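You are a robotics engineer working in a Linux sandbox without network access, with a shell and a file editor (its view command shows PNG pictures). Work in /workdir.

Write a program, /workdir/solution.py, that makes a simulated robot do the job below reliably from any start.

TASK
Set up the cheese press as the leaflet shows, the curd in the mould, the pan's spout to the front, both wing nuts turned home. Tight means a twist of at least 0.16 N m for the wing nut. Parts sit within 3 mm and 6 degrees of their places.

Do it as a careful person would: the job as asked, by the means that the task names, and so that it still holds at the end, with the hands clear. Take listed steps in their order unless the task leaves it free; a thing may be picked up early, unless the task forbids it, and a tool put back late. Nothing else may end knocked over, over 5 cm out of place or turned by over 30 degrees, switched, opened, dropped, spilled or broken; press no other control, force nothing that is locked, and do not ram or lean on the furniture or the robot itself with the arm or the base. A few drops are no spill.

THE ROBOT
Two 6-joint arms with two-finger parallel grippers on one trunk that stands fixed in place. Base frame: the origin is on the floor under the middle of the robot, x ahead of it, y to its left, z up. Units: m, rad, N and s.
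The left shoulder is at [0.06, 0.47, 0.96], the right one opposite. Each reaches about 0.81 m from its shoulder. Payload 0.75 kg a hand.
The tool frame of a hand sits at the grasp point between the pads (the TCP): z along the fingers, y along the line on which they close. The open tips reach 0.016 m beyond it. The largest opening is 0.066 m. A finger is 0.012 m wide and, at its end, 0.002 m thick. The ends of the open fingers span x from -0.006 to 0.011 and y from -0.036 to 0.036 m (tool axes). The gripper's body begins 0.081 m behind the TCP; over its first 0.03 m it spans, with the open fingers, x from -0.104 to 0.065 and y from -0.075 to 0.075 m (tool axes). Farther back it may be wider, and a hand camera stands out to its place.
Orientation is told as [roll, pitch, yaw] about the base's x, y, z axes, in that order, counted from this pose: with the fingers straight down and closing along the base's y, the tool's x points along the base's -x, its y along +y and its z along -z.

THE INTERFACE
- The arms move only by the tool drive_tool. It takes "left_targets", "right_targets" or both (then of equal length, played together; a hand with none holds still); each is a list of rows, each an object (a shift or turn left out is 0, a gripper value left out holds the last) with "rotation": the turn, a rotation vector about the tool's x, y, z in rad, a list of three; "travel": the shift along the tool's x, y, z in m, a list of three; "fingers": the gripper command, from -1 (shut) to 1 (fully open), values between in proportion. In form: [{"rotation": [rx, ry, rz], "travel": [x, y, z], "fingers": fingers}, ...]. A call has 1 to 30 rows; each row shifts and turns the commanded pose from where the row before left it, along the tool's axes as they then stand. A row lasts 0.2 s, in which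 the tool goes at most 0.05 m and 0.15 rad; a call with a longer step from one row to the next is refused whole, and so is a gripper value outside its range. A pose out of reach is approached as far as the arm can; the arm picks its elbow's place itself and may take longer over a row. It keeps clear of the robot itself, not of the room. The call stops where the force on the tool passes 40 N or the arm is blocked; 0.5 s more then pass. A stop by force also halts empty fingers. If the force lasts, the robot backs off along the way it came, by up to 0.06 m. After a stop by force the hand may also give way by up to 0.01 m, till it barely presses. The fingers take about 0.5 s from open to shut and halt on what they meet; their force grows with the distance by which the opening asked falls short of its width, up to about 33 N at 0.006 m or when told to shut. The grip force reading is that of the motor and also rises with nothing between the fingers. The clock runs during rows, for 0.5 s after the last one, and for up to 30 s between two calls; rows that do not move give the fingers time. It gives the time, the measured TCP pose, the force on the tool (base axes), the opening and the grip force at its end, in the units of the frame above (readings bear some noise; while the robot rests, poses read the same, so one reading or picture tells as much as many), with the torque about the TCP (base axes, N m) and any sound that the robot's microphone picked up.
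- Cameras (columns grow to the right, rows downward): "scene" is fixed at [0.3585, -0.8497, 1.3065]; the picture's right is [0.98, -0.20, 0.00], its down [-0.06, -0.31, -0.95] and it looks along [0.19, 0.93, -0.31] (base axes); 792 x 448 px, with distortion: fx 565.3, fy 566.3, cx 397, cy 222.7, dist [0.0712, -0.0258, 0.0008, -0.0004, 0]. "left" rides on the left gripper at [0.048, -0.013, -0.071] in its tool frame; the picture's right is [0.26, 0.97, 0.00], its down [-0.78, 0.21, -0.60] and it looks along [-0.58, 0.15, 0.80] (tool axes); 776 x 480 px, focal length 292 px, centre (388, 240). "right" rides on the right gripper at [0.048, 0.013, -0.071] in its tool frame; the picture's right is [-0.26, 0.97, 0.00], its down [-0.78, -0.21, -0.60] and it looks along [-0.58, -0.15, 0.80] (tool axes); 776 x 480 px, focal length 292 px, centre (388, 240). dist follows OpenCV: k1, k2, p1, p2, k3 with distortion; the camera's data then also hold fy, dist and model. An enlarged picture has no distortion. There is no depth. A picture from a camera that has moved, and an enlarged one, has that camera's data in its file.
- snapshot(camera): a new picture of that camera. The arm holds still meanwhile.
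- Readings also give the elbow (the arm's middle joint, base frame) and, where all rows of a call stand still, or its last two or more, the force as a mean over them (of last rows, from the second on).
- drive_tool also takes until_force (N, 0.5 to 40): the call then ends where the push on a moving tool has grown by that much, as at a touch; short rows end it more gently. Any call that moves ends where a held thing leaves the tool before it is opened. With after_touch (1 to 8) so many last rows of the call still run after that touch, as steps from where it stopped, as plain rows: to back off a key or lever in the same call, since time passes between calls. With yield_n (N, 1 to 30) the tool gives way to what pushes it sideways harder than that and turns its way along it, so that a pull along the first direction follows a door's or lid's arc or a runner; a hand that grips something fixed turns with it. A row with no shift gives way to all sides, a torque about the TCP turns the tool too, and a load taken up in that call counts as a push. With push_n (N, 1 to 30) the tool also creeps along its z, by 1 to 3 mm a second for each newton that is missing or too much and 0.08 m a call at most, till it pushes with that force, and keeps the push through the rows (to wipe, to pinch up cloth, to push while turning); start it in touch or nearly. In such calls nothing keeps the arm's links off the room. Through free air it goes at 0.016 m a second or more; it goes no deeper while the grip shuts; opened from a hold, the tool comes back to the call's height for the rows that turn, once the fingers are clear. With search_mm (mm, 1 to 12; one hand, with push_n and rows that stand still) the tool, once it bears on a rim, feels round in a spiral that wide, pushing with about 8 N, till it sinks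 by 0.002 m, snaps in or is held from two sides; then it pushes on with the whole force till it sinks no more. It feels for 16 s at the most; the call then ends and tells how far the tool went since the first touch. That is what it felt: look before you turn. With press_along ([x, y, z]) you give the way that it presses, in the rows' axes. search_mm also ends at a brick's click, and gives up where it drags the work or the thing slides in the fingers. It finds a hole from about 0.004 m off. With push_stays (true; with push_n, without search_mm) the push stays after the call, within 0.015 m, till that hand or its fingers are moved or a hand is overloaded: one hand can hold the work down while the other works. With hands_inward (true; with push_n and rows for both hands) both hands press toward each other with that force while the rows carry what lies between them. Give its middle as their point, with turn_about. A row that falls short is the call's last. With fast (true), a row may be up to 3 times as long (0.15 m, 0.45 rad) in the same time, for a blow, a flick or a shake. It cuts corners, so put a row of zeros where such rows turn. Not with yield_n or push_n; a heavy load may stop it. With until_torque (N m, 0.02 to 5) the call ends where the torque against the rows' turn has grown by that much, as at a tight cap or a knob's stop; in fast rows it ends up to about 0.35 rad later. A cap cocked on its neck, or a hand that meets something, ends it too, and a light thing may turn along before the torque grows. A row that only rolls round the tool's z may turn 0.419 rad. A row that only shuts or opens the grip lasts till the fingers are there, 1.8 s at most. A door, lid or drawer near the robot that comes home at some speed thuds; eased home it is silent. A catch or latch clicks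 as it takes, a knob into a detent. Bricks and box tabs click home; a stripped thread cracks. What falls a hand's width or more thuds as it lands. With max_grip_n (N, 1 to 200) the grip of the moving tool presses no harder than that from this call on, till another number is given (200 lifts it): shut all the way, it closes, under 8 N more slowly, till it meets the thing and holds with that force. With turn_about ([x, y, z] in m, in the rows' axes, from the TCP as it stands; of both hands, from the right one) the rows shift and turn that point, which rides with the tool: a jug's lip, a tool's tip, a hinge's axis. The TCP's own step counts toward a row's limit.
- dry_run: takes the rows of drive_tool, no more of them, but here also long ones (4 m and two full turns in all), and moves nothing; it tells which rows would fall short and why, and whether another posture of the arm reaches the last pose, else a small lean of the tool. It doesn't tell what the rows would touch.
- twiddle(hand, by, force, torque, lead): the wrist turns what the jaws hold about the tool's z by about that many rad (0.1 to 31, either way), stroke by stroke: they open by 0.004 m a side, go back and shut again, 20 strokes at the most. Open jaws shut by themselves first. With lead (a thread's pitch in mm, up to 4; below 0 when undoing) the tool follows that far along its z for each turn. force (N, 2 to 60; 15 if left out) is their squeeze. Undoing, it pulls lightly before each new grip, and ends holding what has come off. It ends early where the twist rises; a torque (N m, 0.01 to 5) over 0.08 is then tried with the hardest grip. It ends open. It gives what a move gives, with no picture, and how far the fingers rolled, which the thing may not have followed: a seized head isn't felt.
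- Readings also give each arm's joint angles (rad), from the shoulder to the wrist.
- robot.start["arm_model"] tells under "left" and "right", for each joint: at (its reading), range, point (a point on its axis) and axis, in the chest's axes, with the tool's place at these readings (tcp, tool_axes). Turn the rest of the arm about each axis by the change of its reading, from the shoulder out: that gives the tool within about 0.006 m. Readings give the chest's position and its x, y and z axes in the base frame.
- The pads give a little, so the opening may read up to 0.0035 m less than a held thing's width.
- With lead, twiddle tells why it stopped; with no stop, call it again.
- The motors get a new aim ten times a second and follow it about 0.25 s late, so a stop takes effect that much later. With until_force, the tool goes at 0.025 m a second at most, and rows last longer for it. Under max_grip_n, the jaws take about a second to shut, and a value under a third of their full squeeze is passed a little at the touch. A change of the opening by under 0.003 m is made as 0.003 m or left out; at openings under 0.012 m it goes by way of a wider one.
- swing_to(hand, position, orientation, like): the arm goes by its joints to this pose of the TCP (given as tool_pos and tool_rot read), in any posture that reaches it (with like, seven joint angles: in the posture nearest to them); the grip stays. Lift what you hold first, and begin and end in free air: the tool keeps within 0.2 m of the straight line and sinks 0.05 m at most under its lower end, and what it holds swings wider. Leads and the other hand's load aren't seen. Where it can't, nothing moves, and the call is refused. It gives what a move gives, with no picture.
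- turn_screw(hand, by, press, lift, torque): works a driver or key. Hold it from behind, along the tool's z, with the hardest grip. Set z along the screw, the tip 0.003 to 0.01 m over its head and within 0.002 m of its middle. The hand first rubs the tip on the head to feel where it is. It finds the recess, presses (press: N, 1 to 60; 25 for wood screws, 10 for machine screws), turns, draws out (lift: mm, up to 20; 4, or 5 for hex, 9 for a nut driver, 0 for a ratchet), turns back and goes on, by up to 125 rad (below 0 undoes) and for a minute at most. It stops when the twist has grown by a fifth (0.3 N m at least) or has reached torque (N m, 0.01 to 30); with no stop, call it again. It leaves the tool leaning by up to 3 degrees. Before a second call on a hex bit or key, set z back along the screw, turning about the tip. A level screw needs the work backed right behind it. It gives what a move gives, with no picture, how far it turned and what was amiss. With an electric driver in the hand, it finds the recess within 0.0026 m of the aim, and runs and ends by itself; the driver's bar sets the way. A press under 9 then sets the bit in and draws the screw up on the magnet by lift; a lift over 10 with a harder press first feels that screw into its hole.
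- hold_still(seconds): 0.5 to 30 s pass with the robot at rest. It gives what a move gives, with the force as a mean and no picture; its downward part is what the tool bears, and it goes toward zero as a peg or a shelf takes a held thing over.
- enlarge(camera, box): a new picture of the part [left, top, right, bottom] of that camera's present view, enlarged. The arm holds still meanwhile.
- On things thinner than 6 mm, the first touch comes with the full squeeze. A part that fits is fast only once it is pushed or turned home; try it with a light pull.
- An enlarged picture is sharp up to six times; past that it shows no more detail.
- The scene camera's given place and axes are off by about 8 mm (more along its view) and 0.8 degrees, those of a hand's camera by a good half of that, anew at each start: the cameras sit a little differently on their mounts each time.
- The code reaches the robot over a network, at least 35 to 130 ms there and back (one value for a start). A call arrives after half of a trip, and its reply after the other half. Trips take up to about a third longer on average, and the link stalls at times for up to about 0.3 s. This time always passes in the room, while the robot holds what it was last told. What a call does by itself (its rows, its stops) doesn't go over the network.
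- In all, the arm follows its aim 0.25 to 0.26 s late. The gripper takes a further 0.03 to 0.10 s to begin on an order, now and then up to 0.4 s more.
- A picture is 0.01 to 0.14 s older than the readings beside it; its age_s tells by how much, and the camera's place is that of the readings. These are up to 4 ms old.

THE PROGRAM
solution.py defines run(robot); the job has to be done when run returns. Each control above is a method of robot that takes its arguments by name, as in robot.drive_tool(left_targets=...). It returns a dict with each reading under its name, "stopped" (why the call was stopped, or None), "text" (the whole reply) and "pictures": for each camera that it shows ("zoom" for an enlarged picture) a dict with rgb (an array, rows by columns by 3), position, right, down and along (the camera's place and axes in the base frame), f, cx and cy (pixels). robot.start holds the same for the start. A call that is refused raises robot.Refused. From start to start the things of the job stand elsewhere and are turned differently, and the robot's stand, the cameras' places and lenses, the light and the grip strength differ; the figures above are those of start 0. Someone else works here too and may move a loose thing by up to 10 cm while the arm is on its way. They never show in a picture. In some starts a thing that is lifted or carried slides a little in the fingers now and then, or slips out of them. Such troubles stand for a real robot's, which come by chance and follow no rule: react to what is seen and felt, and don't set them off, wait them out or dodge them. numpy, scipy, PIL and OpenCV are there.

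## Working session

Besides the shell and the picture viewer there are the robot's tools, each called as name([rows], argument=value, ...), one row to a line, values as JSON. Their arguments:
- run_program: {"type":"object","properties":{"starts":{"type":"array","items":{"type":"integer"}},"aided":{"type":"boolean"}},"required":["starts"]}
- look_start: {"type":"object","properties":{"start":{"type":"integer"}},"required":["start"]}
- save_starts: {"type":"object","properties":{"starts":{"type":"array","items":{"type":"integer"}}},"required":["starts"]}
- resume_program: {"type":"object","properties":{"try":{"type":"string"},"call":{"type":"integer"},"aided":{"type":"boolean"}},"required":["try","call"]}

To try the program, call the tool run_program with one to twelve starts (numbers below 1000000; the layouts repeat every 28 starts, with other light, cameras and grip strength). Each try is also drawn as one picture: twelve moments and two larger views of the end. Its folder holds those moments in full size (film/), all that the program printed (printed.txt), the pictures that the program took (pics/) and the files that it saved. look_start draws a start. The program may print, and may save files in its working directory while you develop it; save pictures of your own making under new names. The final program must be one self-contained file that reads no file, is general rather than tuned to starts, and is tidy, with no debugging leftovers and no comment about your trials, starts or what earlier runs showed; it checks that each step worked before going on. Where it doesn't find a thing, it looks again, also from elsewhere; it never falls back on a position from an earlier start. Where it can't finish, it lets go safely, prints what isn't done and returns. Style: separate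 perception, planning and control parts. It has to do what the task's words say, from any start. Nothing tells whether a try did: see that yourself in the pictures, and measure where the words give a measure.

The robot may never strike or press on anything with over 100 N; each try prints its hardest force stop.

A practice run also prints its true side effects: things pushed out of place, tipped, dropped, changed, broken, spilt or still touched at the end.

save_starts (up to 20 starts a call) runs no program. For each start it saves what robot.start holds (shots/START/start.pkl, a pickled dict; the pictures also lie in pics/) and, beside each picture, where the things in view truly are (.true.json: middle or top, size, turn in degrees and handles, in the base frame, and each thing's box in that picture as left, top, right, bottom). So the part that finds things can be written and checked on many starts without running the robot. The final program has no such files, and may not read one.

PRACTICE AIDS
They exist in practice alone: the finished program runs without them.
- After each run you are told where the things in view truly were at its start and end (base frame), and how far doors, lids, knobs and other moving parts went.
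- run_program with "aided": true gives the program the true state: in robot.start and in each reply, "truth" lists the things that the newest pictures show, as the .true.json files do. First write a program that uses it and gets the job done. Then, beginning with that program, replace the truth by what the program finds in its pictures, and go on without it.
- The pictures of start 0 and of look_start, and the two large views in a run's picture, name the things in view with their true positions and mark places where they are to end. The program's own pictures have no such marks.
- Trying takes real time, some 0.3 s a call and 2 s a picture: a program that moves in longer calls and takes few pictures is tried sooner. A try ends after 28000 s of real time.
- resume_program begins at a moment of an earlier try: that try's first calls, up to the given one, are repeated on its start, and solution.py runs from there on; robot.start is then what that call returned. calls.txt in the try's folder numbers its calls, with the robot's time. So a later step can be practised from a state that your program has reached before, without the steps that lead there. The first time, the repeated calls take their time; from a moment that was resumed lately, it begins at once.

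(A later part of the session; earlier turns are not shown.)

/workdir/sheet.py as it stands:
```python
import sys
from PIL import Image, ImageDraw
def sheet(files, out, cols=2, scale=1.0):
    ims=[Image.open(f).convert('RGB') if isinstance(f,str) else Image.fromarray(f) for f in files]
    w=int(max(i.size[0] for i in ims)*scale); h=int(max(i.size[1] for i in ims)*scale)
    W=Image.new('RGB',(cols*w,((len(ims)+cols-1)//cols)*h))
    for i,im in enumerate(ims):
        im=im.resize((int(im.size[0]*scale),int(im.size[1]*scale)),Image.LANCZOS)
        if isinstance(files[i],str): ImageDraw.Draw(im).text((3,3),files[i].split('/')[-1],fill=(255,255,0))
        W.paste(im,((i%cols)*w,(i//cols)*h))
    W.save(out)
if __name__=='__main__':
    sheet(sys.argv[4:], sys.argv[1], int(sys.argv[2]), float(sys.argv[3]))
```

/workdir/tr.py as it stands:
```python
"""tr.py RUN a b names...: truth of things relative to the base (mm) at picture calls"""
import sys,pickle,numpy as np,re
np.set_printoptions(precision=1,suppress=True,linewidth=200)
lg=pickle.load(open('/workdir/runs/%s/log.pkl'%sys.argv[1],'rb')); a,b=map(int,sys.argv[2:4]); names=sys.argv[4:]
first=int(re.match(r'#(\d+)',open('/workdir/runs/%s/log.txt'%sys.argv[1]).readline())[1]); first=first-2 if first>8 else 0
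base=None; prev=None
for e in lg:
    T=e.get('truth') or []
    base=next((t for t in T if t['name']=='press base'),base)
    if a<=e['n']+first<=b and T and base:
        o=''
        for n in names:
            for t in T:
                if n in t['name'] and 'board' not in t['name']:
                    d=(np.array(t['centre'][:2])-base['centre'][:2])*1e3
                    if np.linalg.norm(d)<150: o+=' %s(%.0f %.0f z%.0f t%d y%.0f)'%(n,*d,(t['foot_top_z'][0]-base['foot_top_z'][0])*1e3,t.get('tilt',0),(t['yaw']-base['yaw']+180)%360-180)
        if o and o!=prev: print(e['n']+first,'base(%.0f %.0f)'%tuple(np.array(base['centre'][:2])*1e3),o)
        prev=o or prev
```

run_program(starts=[0,3,6,9,10,12,15,21], aided=true)

```text
start 0: the program ran to its end; ended at 659 s after 424 calls; force stops 0; side effects: none; picture: runs/025_start0/film.png
truly, at the start (base frame, m): press base middle [0.567, 0.145, 1.032], turned -114.0 degrees; drip pan middle [0.601, 0.557, 0.934], turned -90.0 degrees; draining grid middle [0.678, 0.382, 0.942], turned -87.0 degrees; cheese mould middle [0.458, 0.374, 0.962], turned 139.0 degrees; wrapped curd middle [0.468, 0.487, 0.952], turned -90.0 degrees; follower disc middle [0.43, 0.602, 0.939], turned 50.0 degrees; pusher block middle [0.446, -0.113, 0.957], turned -49.0 degrees; pressure bar middle [0.644, -0.208, 0.935], turned -93.0 degrees; press spring middle [0.414, -0.193, 0.935], turned 90.0 degrees; spring washer middle [0.558, -0.224, 0.935], turned -93.0 degrees; press spring middle [0.397, -0.304, 0.923], turned -96.0 degrees; spring washer middle [0.555, -0.288, 0.935], turned -93.0 degrees; wing nut middle [0.475, -0.208, 0.934], turned 128.0 degrees; wing nut middle [0.47, -0.274, 0.937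], turned -93.0 degrees; press parts board middle [0.559, -0.204, 0.928], turned -93.0 degrees; dairy board middle [0.552, 0.472, 0.92], turned -90.0 degrees
truly, at the end (base frame, m): press base middle [0.488, 0.155, 1.032], turned -98.0 degrees; drip pan middle [0.475, 0.157, 0.952], turned -98.0 degrees; draining grid middle [0.488, 0.155, 0.964], turned -98.0 degrees; cheese mould middle [0.488, 0.155, 0.989], turned 117.0 degrees; pusher block middle [0.488, 0.155, 1.049], turned -13.0 degrees; pressure bar middle [0.488, 0.155, 1.077], turned 81.0 degrees; press spring middle [0.502, 0.249, 1.107], turned 150.0 degrees; spring washer middle [0.572, -0.22, 0.935], turned -119.0 degrees; press spring middle [0.475, 0.061, 1.107], turned 178.0 degrees; spring washer middle [0.555, -0.288, 0.935], turned -93.0 degrees; wing nut middle [0.475, -0.207, 0.934], turned 128.0 degrees; wing nut middle [0.471, -0.273, 0.937], turned -93.0 degrees; press parts board middle [0.56, -0.203, 0.928], turned -93.0 degrees; leaflet middle [0.82, -0.21, 1.048], turned -90.0 degrees; dairy board middle [0.552, 0.472, 0.92], turned -90.0 degrees
truly, parts that move: baking cabinet left drawer slides from 0 (shut) to 424 (open) mm: 0 at the start, 0 to 0 on the way, 0 at the end; baking cabinet right drawer slides from 0 (shut) to 424 (open) mm: 0 at the start, 0 to 0 on the way, 0 at the end; jar cabinet right drawer slides from 0 (shut) to 424 (open) mm: 0 at the start, 0 to 0 on the way, 0 at the end
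  File "solution.py", line 2158, in bring
    visits = plan_transfer(self.world, self.arms, thing, goals, rise)
  File "solution.py", line 2514, in g
    try: r = f(*a, **k)
             ~^^^^^^^^^
  File "solution.py", line 1538, in plan_transfer
    raise Trouble(f"no way to bring the {kind.name} to its place")
<run_path>.Trouble: no way to bring the washer to its place

start 3: the program ran to its end; ended at 574 s after 343 calls; force stops 0; side effects: none; picture: runs/025_start3/film.png
truly, at the start (base frame, m): press base middle [0.506, -0.035, 1.032], turned -91.0 degrees; drip pan middle [0.508, 0.4, 0.934], turned -90.0 degrees; draining grid middle [0.534, 0.178, 0.942], turned 104.0 degrees; cheese mould middle [0.385, 0.215, 0.962], turned -90.0 degrees; wrapped curd middle [0.375, 0.33, 0.952], turned -90.0 degrees; follower disc middle [0.393, 0.516, 0.929], turned 6.0 degrees; pusher block middle [0.352, -0.485, 0.957], turned -97.0 degrees; pressure bar middle [0.563, -0.424, 0.935], turned 92.0 degrees; press spring middle [0.577, -0.228, 0.945], turned 80.0 degrees; spring washer middle [0.465, -0.354, 0.935], turned -91.0 degrees; press spring middle [0.428, -0.474, 0.945], turned 46.0 degrees; spring washer middle [0.464, -0.419, 0.935], turned -91.0 degrees; wing nut middle [0.411, -0.218, 0.934], turned 146.0 degrees; wing nut middle [0.391, -0.375, 0.934], turned 53.0 degrees; dairy board middle [0.46, 0.315, 0.92], turned -90.0 degrees; press parts board middle [0.465, -0.334, 0.928], turned -91.0 degrees
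truly, at the end (base frame, m): press base middle [0.385, -0.007, 1.032], turned -75.0 degrees; drip pan middle [0.373, -0.011, 0.952], turned -76.0 degrees; draining grid middle [0.385, -0.007, 0.964], turned -76.0 degrees; cheese mould middle [0.385, -0.007, 0.989], turned -59.0 degrees; follower disc middle [0.385, -0.008, 1.021], turned 66.0 degrees; pusher block middle [0.385, -0.008, 1.049], turned -8.0 degrees; pressure bar middle [0.385, -0.008, 1.077], turned 105.0 degrees; press spring middle [0.531, -0.046, 0.935], turned 62.0 degrees; spring washer middle [0.465, -0.354, 0.935], turned -91.0 degrees; press spring middle [0.428, -0.474, 0.945], turned 46.0 degrees; spring washer middle [0.464, -0.419, 0.935], turned -91.0 degrees; wing nut middle [0.411, -0.218, 0.934], turned 146.0 degrees; wing nut middle [0.391, -0.375, 0.934], turned 53.0 degrees; baking cabinet left drawer middle [0.504, 0.078, 0.775], slid to 0.0 (shut 0.0, open 0.424); walnut middle [0.82, 0.073, 0.936], turned 162.0 degrees; walnut middle [0.835, 0.026, 0.936], turned -126.0 degrees
truly, parts that move: jar cabinet right drawer slides from 0 (shut) to 424 (open) mm: 0 at the start, 0 to 0 on the way, 0 at the end; baking cabinet left drawer slides from 0 (shut) to 424 (open) mm: 0 at the start, 0 to 0 on the way, 0 at the end; baking cabinet right drawer slides from 0 (shut) to 424 (open) mm: 0 at the start, 0 to 0 on the way, 0 at the end
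    try: r = f(*a, **k)
             ~^^^^^^^^^
  File "solution.py", line 2110, in take
    if self.grasp(thing, visit):
       ~~~~~~~~~~^^^^^^^^^^^^^^
  File "solution.py", line 2098, in grasp
    raise Lost(thing)
<run_path>.Lost: the spring was lost from sight

start 6: the program ran to its end; ended at 756 s after 513 calls; force stops 0; side effects: press spring1 is still touched; picture: runs/025_start6/film.png
truly, at the start (base frame, m): press base middle [0.574, 0.165, 1.032], turned 179.0 degrees; drip pan middle [0.505, 0.604, 0.934], turned 170.0 degrees; draining grid middle [0.537, 0.345, 0.942], turned -76.0 degrees; cheese mould middle [0.37, 0.432, 0.962], turned -102.0 degrees; wrapped curd middle [0.383, 0.547, 0.952], turned -102.0 degrees; follower disc middle [0.388, 0.709, 0.936], turned -138.0 degrees; pusher block middle [0.418, 0.097, 0.933], turned 3.0 degrees; pressure bar middle [0.524, -0.118, 0.935], turned -89.0 degrees; press spring middle [0.517, -0.288, 0.945], turned -89.0 degrees; spring washer middle [0.473, -0.165, 0.935], turned -90.0 degrees; press spring middle [0.581, -0.184, 0.945], turned -71.0 degrees; spring washer middle [0.473, -0.23, 0.935], turned -90.0 degrees; wing nut middle [0.382, -0.009, 0.934], turned 1.0 degrees; wing nut middle [0.388, -0.22, 0.937], turned -90.0 degrees; press parts board middle [0.473, -0.145, 0.928], turned -90.0 degrees; dairy board middle [0.463, 0.515, 0.92], turned -102.0 degrees
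truly, at the end (base frame, m): press base middle [0.448, 0.222, 1.032], turned -172.0 degrees; drip pan middle [0.446, 0.236, 0.952], turned -171.0 degrees; draining grid middle [0.448, 0.221, 0.964], turned -173.0 degrees; cheese mould middle [0.448, 0.221, 0.989], turned 156.0 degrees; follower disc middle [0.448, 0.222, 1.02], turned 111.0 degrees; pusher block middle [0.447, 0.222, 1.048], turned 34.0 degrees; pressure bar middle [0.448, 0.222, 1.078], turned -172.0 degrees; press spring middle [0.517, -0.288, 0.945], turned -89.0 degrees; spring washer middle [0.473, -0.164, 0.935], turned -90.0 degrees; press spring middle [0.514, 0.23, 1.136], turned 4.0 degrees; spring washer middle [0.473, -0.229, 0.935], turned -90.0 degrees; wing nut middle [0.382, -0.009, 0.934], turned 1.0 degrees; wing nut middle [0.388, -0.22, 0.937], turned -90.0 degrees; dairy board middle [0.463, 0.515, 0.92], turned -102.0 degrees; walnut middle [0.82, 0.273, 0.936], turned 162.0 degrees; walnut middle [0.86, 0.302, 0.936], turned 90.0 degrees
truly, parts that move: baking cabinet left drawer slides from 0 (shut) to 424 (open) mm: 0 at the start, 0 to 0 on the way, 0 at the end; baking cabinet right drawer slides from 0 (shut) to 424 (open) mm: 0 at the start, 0 to 0 on the way, 0 at the end
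  File "solution.py", line 2158, in bring
    visits = plan_transfer(self.world, self.arms, thing, goals, rise)
  File "solution.py", line 2514, in g
    try: r = f(*a, **k)
             ~^^^^^^^^^
  File "solution.py", line 1538, in plan_transfer
    raise Trouble(f"no way to bring the {kind.name} to its place")
<run_path>.Trouble: no way to bring the spring to its place

start 9: the program ran to its end; ended at 508 s after 375 calls; force stops 0; side effects: press bar is still touched; picture: runs/025_start9/film.png
truly, at the start (base frame, m): press base middle [0.451, 0.134, 1.032], turned 153.0 degrees; drip pan middle [0.507, 0.552, 0.934], turned -9.0 degrees; draining grid middle [0.512, 0.367, 0.942], turned -21.0 degrees; cheese mould middle [0.372, 0.365, 0.962], turned -89.0 degrees; wrapped curd middle [0.359, 0.48, 0.952], turned -89.0 degrees; follower disc middle [0.314, 0.613, 0.939], turned -82.0 degrees; pusher block middle [0.402, -0.086, 0.957], turned 103.0 degrees; pressure bar middle [0.551, -0.242, 0.935], turned 83.0 degrees; press spring middle [0.48, -0.369, 0.935], turned -165.0 degrees; spring washer middle [0.443, -0.197, 0.935], turned -92.0 degrees; press spring middle [0.314, -0.213, 0.945], turned -121.0 degrees; spring washer middle [0.44, -0.262, 0.935], turned -92.0 degrees; wing nut middle [0.36, -0.153, 0.937], turned -92.0 degrees; wing nut middle [0.338, -0.317, 0.934], turned 49.0 degrees; press parts board middle [0.444, -0.177, 0.928], turned -92.0 degrees; dairy board middle [0.445, 0.467, 0.92], turned -89.0 degrees
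truly, at the end (base frame, m): press base middle [0.425, 0.122, 1.043], turned -159.0 degrees; drip pan middle [0.416, 0.13, 0.963], turned -160.0 degrees; draining grid middle [0.422, 0.118, 0.975], turned -160.0 degrees; cheese mould middle [0.424, 0.12, 1.0], turned -112.0 degrees; pusher block middle [0.429, 0.125, 1.06], turned 95.0 degrees; pressure bar middle [0.431, 0.128, 1.133], turned 21.0 degrees; press spring middle [0.48, -0.369, 0.935], turned -165.0 degrees; spring washer middle [0.443, -0.197, 0.935], turned -92.0 degrees; press spring middle [0.314, -0.213, 0.945], turned -121.0 degrees; spring washer middle [0.44, -0.262, 0.935], turned -92.0 degrees; wing nut middle [0.36, -0.153, 0.937], turned -92.0 degrees; wing nut middle [0.338, -0.317, 0.934], turned 49.0 degrees; press parts board middle [0.444, -0.177, 0.928], turned -92.0 degrees; baking cabinet left drawer middle [0.504, 0.228, 0.775], slid to 0.0 (shut 0.0, open 0.424); dairy board middle [0.445, 0.467, 0.92], turned -89.0 degrees
truly, parts that move: baking cabinet left drawer slides from 0 (shut) to 424 (open) mm: 0 at the start, 0 to 0 on the way, 0 at the end; jar cabinet right drawer slides from 0 (shut) to 424 (open) mm: 0 at the start, 0 to 0 on the way, 0 at the end; baking cabinet right drawer slides from 0 (shut) to 424 (open) mm: 0 at the start, 0 to 0 on the way, 0 at the end
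  File "solution.py", line 2158, in bring
    visits = plan_transfer(self.world, self.arms, thing, goals, rise)
  File "solution.py", line 2514, in g
    try: r = f(*a, **k)
             ~^^^^^^^^^
  File "solution.py", line 1538, in plan_transfer
    raise Trouble(f"no way to bring the {kind.name} to its place")
<run_path>.Trouble: no way to bring the bar to its place

start 10: the program ran to its end; ended at 1091 s after 654 calls; force stops 1, the hardest at 40 N; side effects: none; picture: runs/025_start10/film.png
truly, at the start (base frame, m): press base middle [0.478, 0.166, 1.032], turned -154.0 degrees; drip pan middle [0.508, 0.572, 0.934], turned -94.0 degrees; draining grid middle [0.575, 0.391, 0.942], turned -127.0 degrees; cheese mould middle [0.371, 0.397, 0.962], turned -94.0 degrees; wrapped curd middle [0.342, 0.517, 0.952], turned 19.0 degrees; follower disc middle [0.36, 0.676, 0.936], turned -14.0 degrees; pusher block middle [0.557, -0.288, 0.957], turned 167.0 degrees; pressure bar middle [0.585, -0.138, 0.935], turned 90.0 degrees; press spring middle [0.348, -0.02, 0.935], turned 150.0 degrees; spring washer middle [0.46, -0.215, 0.935], turned -90.0 degrees; press spring middle [0.436, -0.175, 0.945], turned 5.0 degrees; spring washer middle [0.46, -0.28, 0.935], turned -90.0 degrees; wing nut middle [0.36, -0.163, 0.934], turned 54.0 degrees; wing nut middle [0.353, -0.372, 0.925], turned -85.0 degrees; press parts board middle [0.46, -0.195, 0.928], turned -90.0 degrees; dairy board middle [0.453, 0.491, 0.92], turned -94.0 degrees
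truly, at the end (base frame, m): press base middle [0.383, 0.128, 1.032], turned -92.0 degrees; drip pan middle [0.369, 0.13, 0.952], turned -94.0 degrees; draining grid middle [0.384, 0.128, 0.964], turned -92.0 degrees; cheese mould middle [0.385, 0.128, 0.989], turned -122.0 degrees; pressure bar middle [0.384, 0.128, 1.078], turned 88.0 degrees; press spring middle [0.381, 0.239, 1.102], turned 124.0 degrees; spring washer middle [0.46, -0.215, 0.935], turned -90.0 degrees; press spring middle [0.436, -0.175, 0.945], turned 5.0 degrees; spring washer middle [0.46, -0.28, 0.935], turned -90.0 degrees; wing nut middle [0.36, -0.163, 0.934], turned 54.0 degrees; wing nut middle [0.353, -0.372, 0.925], turned -85.0 degrees; press parts board middle [0.46, -0.195, 0.928], turned -90.0 degrees; leaflet middle [0.728, -0.215, 1.048], turned -93.0 degrees; dairy board middle [0.453, 0.491, 0.92], turned -94.0 degrees; lever nutcracker middle [0.9, 0.05, 0.952], turned -90.0 degrees; walnut middle [0.82, 0.223, 0.936], turned 162.0 degrees
truly, parts that move: jar cabinet right drawer slides from 0 (shut) to 424 (open) mm: 0 at the start, 0 to 0 on the way, 0 at the end; baking cabinet left drawer slides from 0 (shut) to 424 (open) mm: 0 at the start, 0 to 0 on the way, 0 at the end; baking cabinet right drawer slides from 0 (shut) to 424 (open) mm: 0 at the start, 0 to 0 on the way, 0 at the end; citrus press lever turns from 0 (shut) to 112 (open) degrees: -0 at the start, -0 to -0 on the way, -0 at the end
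    self.find_again(self.lost[-1])
    ~~~~~~~~~~~~~~~^^^^^^^^^^^^^^^
  File "solution.py", line 2514, in g
    try: r = f(*a, **k)
             ~^^^^^^^^^
  File "solution.py", line 2064, in find_again
    raise Trouble(f"the {thing.kind.name} is nowhere to be seen")
<run_path>.Trouble: the spring is nowhere to be seen

start 12: the program ran to its end; ended at 761 s after 550 calls; force stops 0; side effects: press spring1 is still touched; picture: runs/025_start12/film.png
truly, at the start (base frame, m): press base middle [0.517, -0.046, 1.032], turned -1.0 degrees; drip pan middle [0.57, 0.369, 0.934], turned -12.0 degrees; draining grid middle [0.523, 0.199, 0.942], turned -4.0 degrees; cheese mould middle [0.392, 0.203, 0.962], turned -99.0 degrees; wrapped curd middle [0.378, 0.332, 0.952], turned 92.0 degrees; follower disc middle [0.394, 0.475, 0.937], turned 86.0 degrees; pusher block middle [0.425, -0.205, 0.957], turned 72.0 degrees; pressure bar middle [0.537, -0.452, 0.935], turned 95.0 degrees; press spring middle [0.313, -0.372, 0.945], turned 125.0 degrees; spring washer middle [0.443, -0.368, 0.935], turned -92.0 degrees; press spring middle [0.36, -0.215, 0.945], turned -136.0 degrees; spring washer middle [0.44, -0.433, 0.935], turned -92.0 degrees; wing nut middle [0.343, -0.313, 0.934], turned 78.0 degrees; wing nut middle [0.349, -0.442, 0.934], turned -132.0 degrees; dairy board middle [0.481, 0.29, 0.92], turned -99.0 degrees; press parts board middle [0.444, -0.348, 0.928], turned -92.0 degrees
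truly, at the end (base frame, m): press base middle [0.377, -0.022, 1.032], turned 86.0 degrees; drip pan middle [0.364, -0.022, 0.952], turned -86.0 degrees; draining grid middle [0.378, -0.022, 0.964], turned 87.0 degrees; cheese mould middle [0.378, -0.022, 0.989], turned -87.0 degrees; follower disc middle [0.377, -0.022, 1.021], turned 17.0 degrees; pusher block middle [0.378, -0.022, 1.049], turned 68.0 degrees; pressure bar middle [0.378, -0.022, 1.077], turned -94.0 degrees; press spring middle [0.313, -0.372, 0.945], turned 125.0 degrees; spring washer middle [0.443, -0.368, 0.935], turned -92.0 degrees; press spring middle [0.374, -0.113, 1.182], turned -3.0 degrees; spring washer middle [0.44, -0.433, 0.935], turned -92.0 degrees; wing nut middle [0.343, -0.313, 0.934], turned 78.0 degrees; wing nut middle [0.349, -0.442, 0.934], turned -132.0 degrees; press parts board middle [0.444, -0.348, 0.928], turned -92.0 degrees; dairy board middle [0.481, 0.291, 0.92], turned -99.0 degrees
truly, parts that move: jar cabinet right drawer slides from 0 (shut) to 424 (open) mm: 0 at the start, 0 to 0 on the way, 0 at the end; baking cabinet right drawer slides from 0 (shut) to 424 (open) mm: 0 at the start, 0 to 0 on the way, 0 at the end; baking cabinet left drawer slides from 0 (shut) to 424 (open) mm: 0 at the start, 0 to 0 on the way, 0 at the end; tortilla press lever turns from 0 (shut) to 112 (open) degrees: -0 at the start, -0 to -0 on the way, -0 at the end
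    self.insert(step, self.bring(thing, step.goals(seat), max(0.03, above * on_guide)))
    ~~~~~~~~~~~^^^^^^^^^^^^^^^^^^^^^^^^^^^^^^^^^^^^^^^^^^^^^^^^^^^^^^^^^^^^^^^^^^^^^^^^
  File "solution.py", line 2514, in g
    try: r = f(*a, **k)
             ~^^^^^^^^^
  File "solution.py", line 2272, in insert
    raise Trouble(f"the {step.kind.name} does not go in")
<run_path>.Trouble: the spring does not go in

start 15: the program ran to its end; ended at 879 s after 583 calls; force stops 0; side effects: press bar is still touched; picture: runs/025_start15/film.png
truly, at the start (base frame, m): press base middle [0.533, 0.084, 1.032], turned 17.0 degrees; drip pan middle [0.554, 0.467, 0.934], turned -92.0 degrees; draining grid middle [0.618, 0.313, 0.942], turned -174.0 degrees; cheese mould middle [0.426, 0.285, 0.962], turned -92.0 degrees; wrapped curd middle [0.419, 0.4, 0.952], turned -92.0 degrees; follower disc middle [0.391, 0.572, 0.935], turned 41.0 degrees; pusher block middle [0.501, -0.225, 0.957], turned 7.0 degrees; pressure bar middle [0.598, -0.401, 0.935], turned 73.0 degrees; press spring middle [0.366, -0.125, 0.935], turned 105.0 degrees; spring washer middle [0.51, -0.315, 0.935], turned -90.0 degrees; press spring middle [0.354, -0.328, 0.924], turned 101.0 degrees; spring washer middle [0.51, -0.38, 0.935], turned -90.0 degrees; wing nut middle [0.444, -0.193, 0.934], turned -55.0 degrees; wing nut middle [0.454, -0.355, 0.934], turned 74.0 degrees; press parts board middle [0.51, -0.295, 0.928], turned -90.0 degrees; dairy board middle [0.504, 0.383, 0.92], turned -92.0 degrees
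truly, at the end (base frame, m): press base middle [0.413, 0.031, 1.032], turned 90.0 degrees; drip pan middle [0.427, 0.03, 0.952], turned 88.0 degrees; draining grid middle [0.414, 0.03, 0.964], turned 87.0 degrees; cheese mould middle [0.415, 0.029, 0.989], turned -105.0 degrees; follower disc middle [0.416, 0.029, 1.021], turned -4.0 degrees; pusher block middle [0.415, 0.029, 1.049], turned 22.0 degrees; pressure bar middle [0.413, 0.044, 1.176], turned 89.0 degrees; press spring middle [0.353, -0.325, 0.923], turned 101.0 degrees; dairy board middle [0.504, 0.383, 0.92], turned -92.0 degrees; press parts board middle [0.51, -0.295, 0.928], turned -90.0 degrees
truly, parts that move: baking cabinet left drawer slides from 0 (shut) to 424 (open) mm: 0 at the start, 0 to 0 on the way, 0 at the end; baking cabinet right drawer slides from 0 (shut) to 424 (open) mm: 0 at the start, 0 to 0 on the way, 0 at the end; jar cabinet right drawer slides from 0 (shut) to 424 (open) mm: 0 at the start, 0 to 0 on the way, 0 at the end
    self.insert(step, self.bring(thing, step.goals(seat), max(0.03, above * on_guide)))
    ~~~~~~~~~~~^^^^^^^^^^^^^^^^^^^^^^^^^^^^^^^^^^^^^^^^^^^^^^^^^^^^^^^^^^^^^^^^^^^^^^^^
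  File "solution.py", line 2514, in g
    try: r = f(*a, **k)
             ~^^^^^^^^^
  File "solution.py", line 2272, in insert
    raise Trouble(f"the {step.kind.name} does not go in")
<run_path>.Trouble: the bar does not go in

start 21: the program ran to its end; ended at 647 s after 424 calls; force stops 0; side effects: press spring0 is still touched; picture: runs/025_start21/film.png
truly, at the start (base frame, m): press base middle [0.543, 0.105, 1.032], turned 26.0 degrees; drip pan middle [0.513, 0.518, 0.934], turned -89.0 degrees; draining grid middle [0.597, 0.308, 0.942], turned 7.0 degrees; cheese mould middle [0.398, 0.321, 0.962], turned 91.0 degrees; wrapped curd middle [0.382, 0.446, 0.952], turned -89.0 degrees; follower disc middle [0.334, 0.567, 0.939], turned 156.0 degrees; pusher block middle [0.404, -0.125, 0.957], turned 172.0 degrees; pressure bar middle [0.537, -0.24, 0.935], turned -108.0 degrees; press spring middle [0.396, -0.168, 0.945], turned 168.0 degrees; spring washer middle [0.458, -0.231, 0.935], turned -95.0 degrees; press spring middle [0.415, -0.382, 0.935], turned 18.0 degrees; spring washer middle [0.453, -0.296, 0.935], turned -95.0 degrees; wing nut middle [0.393, -0.214, 0.934], turned -21.0 degrees; wing nut middle [0.373, -0.309, 0.934], turned 174.0 degrees; press parts board middle [0.46, -0.211, 0.928], turned -95.0 degrees; baking cabinet right drawer middle [0.504, -0.233, 0.775], slid to 0.0 (shut 0.0, open 0.424)
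truly, at the end (base frame, m): press base middle [0.393, 0.112, 1.032], turned 88.0 degrees; drip pan middle [0.407, 0.112, 0.952], turned 87.0 degrees; draining grid middle [0.392, 0.113, 0.964], turned 87.0 degrees; cheese mould middle [0.393, 0.113, 0.989], turned 85.0 degrees; wrapped curd middle [0.394, 0.115, 0.979], turned -155.0 degrees; follower disc middle [0.394, 0.113, 1.02], turned 93.0 degrees; pusher block middle [0.393, 0.113, 1.048], turned -174.0 degrees; pressure bar middle [0.393, 0.113, 1.076], turned 88.0 degrees; press spring middle [0.39, 0.019, 1.14], turned 95.0 degrees; spring washer middle [0.458, -0.231, 0.935], turned -95.0 degrees; press spring middle [0.415, -0.382, 0.935], turned 18.0 degrees; spring washer middle [0.453, -0.296, 0.935], turned -95.0 degrees; wing nut middle [0.393, -0.214, 0.934], turned -21.0 degrees; wing nut middle [0.373, -0.309, 0.934], turned 174.0 degrees; press parts board middle [0.46, -0.211, 0.928], turned -95.0 degrees; dairy board middle [0.466, 0.436, 0.92], turned -89.0 degrees
truly, parts that move: baking cabinet right drawer slides from 0 (shut) to 424 (open) mm: 0 at the start, 0 to 0 on the way, 0 at the end; baking cabinet left drawer slides from 0 (shut) to 424 (open) mm: 0 at the start, 0 to 0 on the way, 0 at the end; citrus press lever turns from 0 (shut) to 112 (open) degrees: -0 at the start, -0 to -0 on the way, -0 at the end
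  File "solution.py", line 2158, in bring
    visits = plan_transfer(self.world, self.arms, thing, goals, rise)
  File "solution.py", line 2514, in g
    try: r = f(*a, **k)
             ~^^^^^^^^^
  File "solution.py", line 1538, in plan_transfer
    raise Trouble(f"no way to bring the {kind.name} to its place")
<run_path>.Trouble: no way to bring the spring to its place
```

```bash
cd /workdir; for s in 0 3 12; do echo "=== $s"; python3 lg.py 025_start$s -b | cut -c1-110; done
```

```text
=== 0
#4 t7 r8 find_front 
#6 t10 r13 place_base 
#6 t10 r18 plan_workplace -> [484 151 914] y-98 5s
#26 t46 r68 fit step0:pan
#52 t93 r161 align step0:pan
#55 t99 r172 fit step1:grid
#79 t137 r245 align step1:grid
#82 t143 r255 fit step2:mould
#108 t181 r324 fit step3:curd
#135 t223 r405 centre_curd 
#137 t226 r411 slide mould[485 162 988] t0 [-0 -2 0] y0 [0.01 -0 -0 ]
#152 t250 r445 fit step4:follower
#180 t287 r507 fit step5:pusher
#216 t328 r576 align step5:pusher
#219 t333 r582 fit step6:bar
#289 t437 r756 fit step7:spring
#317 t477 r832 fit step8:spring
#362 t534 r935 fit step9:washer
#371 t555 r963 !! take Lost the washer was lost from sight
#371 t555 r963 find_again washer[552 -216 939] t0
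#382 t575 r993 fit200 washer v2 sup 0.36 d [0.1 -0.06 0.11] [-0.3 -3.8 -0.2]
#382 t575 r993 fit step9:washer
#392 t594 r1021 !! take Lost the washer was lost from sight
#392 t594 r1021 find_again washer[564 -216 940] t0
#403 t613 r1048 fit203 washer v2 sup 0.37 d [-0.44 0.17 0.36] [-0.2 -3.6 -0.1]
#403 t613 r1048 fit step9:washer
#413 t635 r1081 !! take Lost the washer was lost from sight
#413 t635 r1081 find_again washer[573 -215 944] t1
#424 t658 r1118 fit206 washer v2 sup 0.54 d [-4.39 -7.79 -2.09] [1.1 30.3 0.1]
#424 t658 r1118 fit step9:washer
#424 t658 r1122 !! plan_transfer Trouble no way to bring the washer to its place
#424 t658 r1122 fit step9:washer
#424 t658 r1126 !! plan_transfer Trouble no way to bring the washer to its place
#424 t658 r1126 Traceback (most recent call last):
#424 t658 r1126 end
=== 3
#4 t6 r6 find_front 
#6 t10 r12 place_base 
#6 t10 r15 plan_workplace -> [387 -17 915] y-76 3s
#38 t74 r104 fit step0:pan
#63 t110 r176 align step0:pan
#67 t122 r193 fit step1:grid
#108 t186 r312 align step1:grid
#111 t196 r325 fit step2:mould
#134 t231 r392 fit step3:curd
#161 t272 r467 centre_curd 
#164 t283 r482 slide mould[388 -8 988] t0 [-3 -0 0] y0 [-0.01 0 -0 ]
#180 t308 r518 fit step4:follower
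#206 t349 r581 fit step5:pusher
#232 t384 r640 align step5:pusher
#235 t389 r649 slide pusher[384 -6 1048] t0 [1 -2 0] y0
#253 t424 r691 fit step6:bar
#285 t467 r766 fit step7:spring
#310 t508 r828 !! take Lost the spring was lost from sight
#310 t508 r828 find_again spring[531 -41 938] t12
#320 t530 r857 fit step7:spring
#323 t538 r864 !! take Trouble the left arm does not reach there
#323 t538 r864 fit step7:spring
#327 t542 r871 !! take Lost the spring was lost from sight
#327 t542 r871 find_again spring[533 -51 934] t8
#336 t562 r897 fit step7:spring
#339 t570 r907 !! take Trouble the left arm does not reach there
#339 t570 r907 fit step7:spring
#343 t574 r915 !! take Lost the spring was lost from sight
#343 t574 r915 Traceback (most recent call last):
#343 t574 r915 end
=== 12
#4 t6 r6 find_front 
#6 t10 r11 place_base 
#6 t10 r17 plan_workplace -> [380 -31 915] y89 5s
#6 t10 r17 set_aside pusher[426 -210 957] t0 [[[520 -51 915] y-1] [[492 -47 915] y17] [[464 -43 915] y35] [[43
#127 t211 r336 fit step0:pan
#137 t228 r365 !! insert Stopped the left arm was stopped: stopped in row 4 (left hand): the held thing left t
#138 t229 r366 find_again pan[579 360 964] t1
#146 t241 r386 fit step0:pan
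#175 t278 r456 align step0:pan
#178 t282 r464 slide pan[393 -20 951] t0 [51 166 -0] y-26
#194 t308 r501 fit step1:grid
#218 t354 r581 align step1:grid
#222 t365 r593 fit step2:mould
#244 t398 r646 fit step3:curd
#270 t434 r706 centre_curd 
#273 t443 r718 fit step4:follower
#302 t484 r784 fit step5:pusher
#330 t521 r844 align step5:pusher
#333 t525 r850 fit step6:bar
#359 t558 r909 fit step7:spring
#406 t613 r1011 !! insert Trouble the spring does not go in
#406 t613 r1011 fit step7:spring
#448 t656 r1095 !! insert Trouble the spring does not go in
#448 t656 r1095 fit step7:spring
#484 t693 r1178 !! insert Trouble the spring does not go in
#484 t693 r1178 fit step7:spring
#550 t761 r1329 !! insert Trouble the spring does not go in
#550 t761 r1329 Traceback (most recent call last):
#550 t761 r1329 end
```

```bash
cd /workdir && python3 lg.py 025_start12 127 195 -a | cut -c1-140 | grep -v settle; python3 tr.py 025_start12 170 195 pan; python3 sheet.py /tmp/a.jpg 3 0.66 $(for i in $(grep -E "^#(14[0-9]|15[0-3]|17[0-9]|19[0-4]) .*fit[0-9]+ .* pan" runs/025_start12/log.txt | sed -E 's/.* fit([0-9]+) .*/\1/' | head -9); do printf "runs/025_start12/fit%03d.jpg " $i; done)
```

```text
  f28 p press .68 -0.2 0.6 -0.2 | 0 -0 0
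#127 t211 r336 fit step0:pan
#127 t211 r336 plan_transfer -> [<left lean 50 az -73 at [581 377 927] c0.1> <left lean 50 az 25 at [381 -25 942] c0.3 FINAL>] 0s
#127 t211 r336 take pan[578 363 936] t0 <left lean 50 az -73 at [581 377 927] c0.1>
  f29 t pan .57 -0.2 -0.3 0.8 | -0 0 -0
  f30 t pan .56 0.1 -0.3 -0.4 | -0 0 -0
#134 t223 r356 shut -> 3.4 F [-8.9 -0.7 3 ]
  f31 l pan .55 -1.8 0.3 1.5 | -1 -1 -1
#136 t225 r360 plan_transfer -> [<left lean 49 az 24 at [381 -25 942] c0.2 FINAL>] 0s
#136 t225 r360 insert step0:pan <left lean 49 az 24 at [381 -25 942] c0.2 FINAL>
#137 t228 r365 !! insert Stopped the left arm was stopped: stopped in row 4 (left hand): the held thing left the tool; the commanded pose is
#138 t229 r366 find_again pan[579 360 964] t1
#146 t241 r386 fit step0:pan
#146 t241 r386 plan_transfer -> [<left lean 30 az -10 at [594 371 927] c0.0> <left lean 30 az -64 at [381 -25 942] c0.0 FINAL>] 0s
#146 t241 r386 take pan[603 382 936] t0 <left lean 30 az -10 at [594 371 927] c0.0>
  f32 t pan .54 -0.4 0.2 -0.6 | 0 0 0
  f33 t pan .49 0.0 0.1 -0.0 | -0 0 -0
#156 t256 r409 shut -> 2.9 F [-0.1 -0.6 13.4]
  f34 l pan .39 -2.0 0.1 1.8 | -0 -1 1
  f35 l pan .47 -3.2 0.8 2.4 | -2 -0 -2
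#158 t257 r414 plan_transfer -> [<left lean 30 az -67 at [381 -25 942] c0.0 FINAL>] 0s
#158 t257 r414 insert step0:pan <left lean 30 az -67 at [381 -25 942] c0.0 FINAL>
  f36 l pan .49 1.1 0.2 1.6 | 1 0 -1
  f37 l pan .49 1.0 0.2 1.9 | 1 0 0
  f38 l pan .32 1.0 -0.4 0.7 | 1 -0 -1
  f39 l pan .32 -0.3 -0.8 0.4 | 1 -1 -1
  f40 l pan .34 1.0 -0.5 0.9 | 1 -0 -1
  f41 l pan .31 1.4 -0.2 0.8 | 1 0 -1
  f42 o pan .59 -1.1 -0.3 -0.6 | 0 -0 -0
#175 t278 r456 align step0:pan
  f43 p press .57 0.3 0.3 -0.1 | 0 -0 -0
  f44 t pan .54 0.0 0.0 0.0 | 0 -0 -0
#178 t282 r464 slide pan[393 -20 951] t0 [51 166 -0] y-26
#178 t282 r465 plan_transfer -> [<left lean 40 az -38 at [380 -25 942] c0.1> <left lean 40 az -64 at [381 -25 942] c0.0 FINAL>] 0s
  f45 t pan .52 -0.2 -0.2 -0.5 | 0 -0 0
  f46 t pan .55 0.1 -0.2 0.1 | -0 -0 -0
#187 t295 r480 shut -> 1.8 F [2.2 -5.7 0.3]
  f47 p press .47 0.6 -1.0 -0.1 | 0 -0 1
  f48 t pan .55 0.0 -0.1 -0.0 | 0 -0 0
#194 t308 r501 fit step1:grid
#194 t308 r501 plan_transfer -> [<left lean 59 az -94 at [529 194 926] c0.7> <left lean 59 az -3 at [382 -26 946] c0.2 FINAL>] 0s
#194 t308 r501 take grid[529 194 943] t0 <left lean 59 az -94 at [529 194 926] c0.7>
170 base(377 -21)  pan(-11 -6 z39 t1 y-145)
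171 base(377 -21)  pan(-12 -6 z30 t1 y-145)
173 base(377 -21)  pan(-13 -7 z28 t0 y-146)
187 base(377 -22)  pan(-11 -6 z28 t0 y-146)
188 base(377 -22)  pan(-13 -1 z28 t0 y-172)
```

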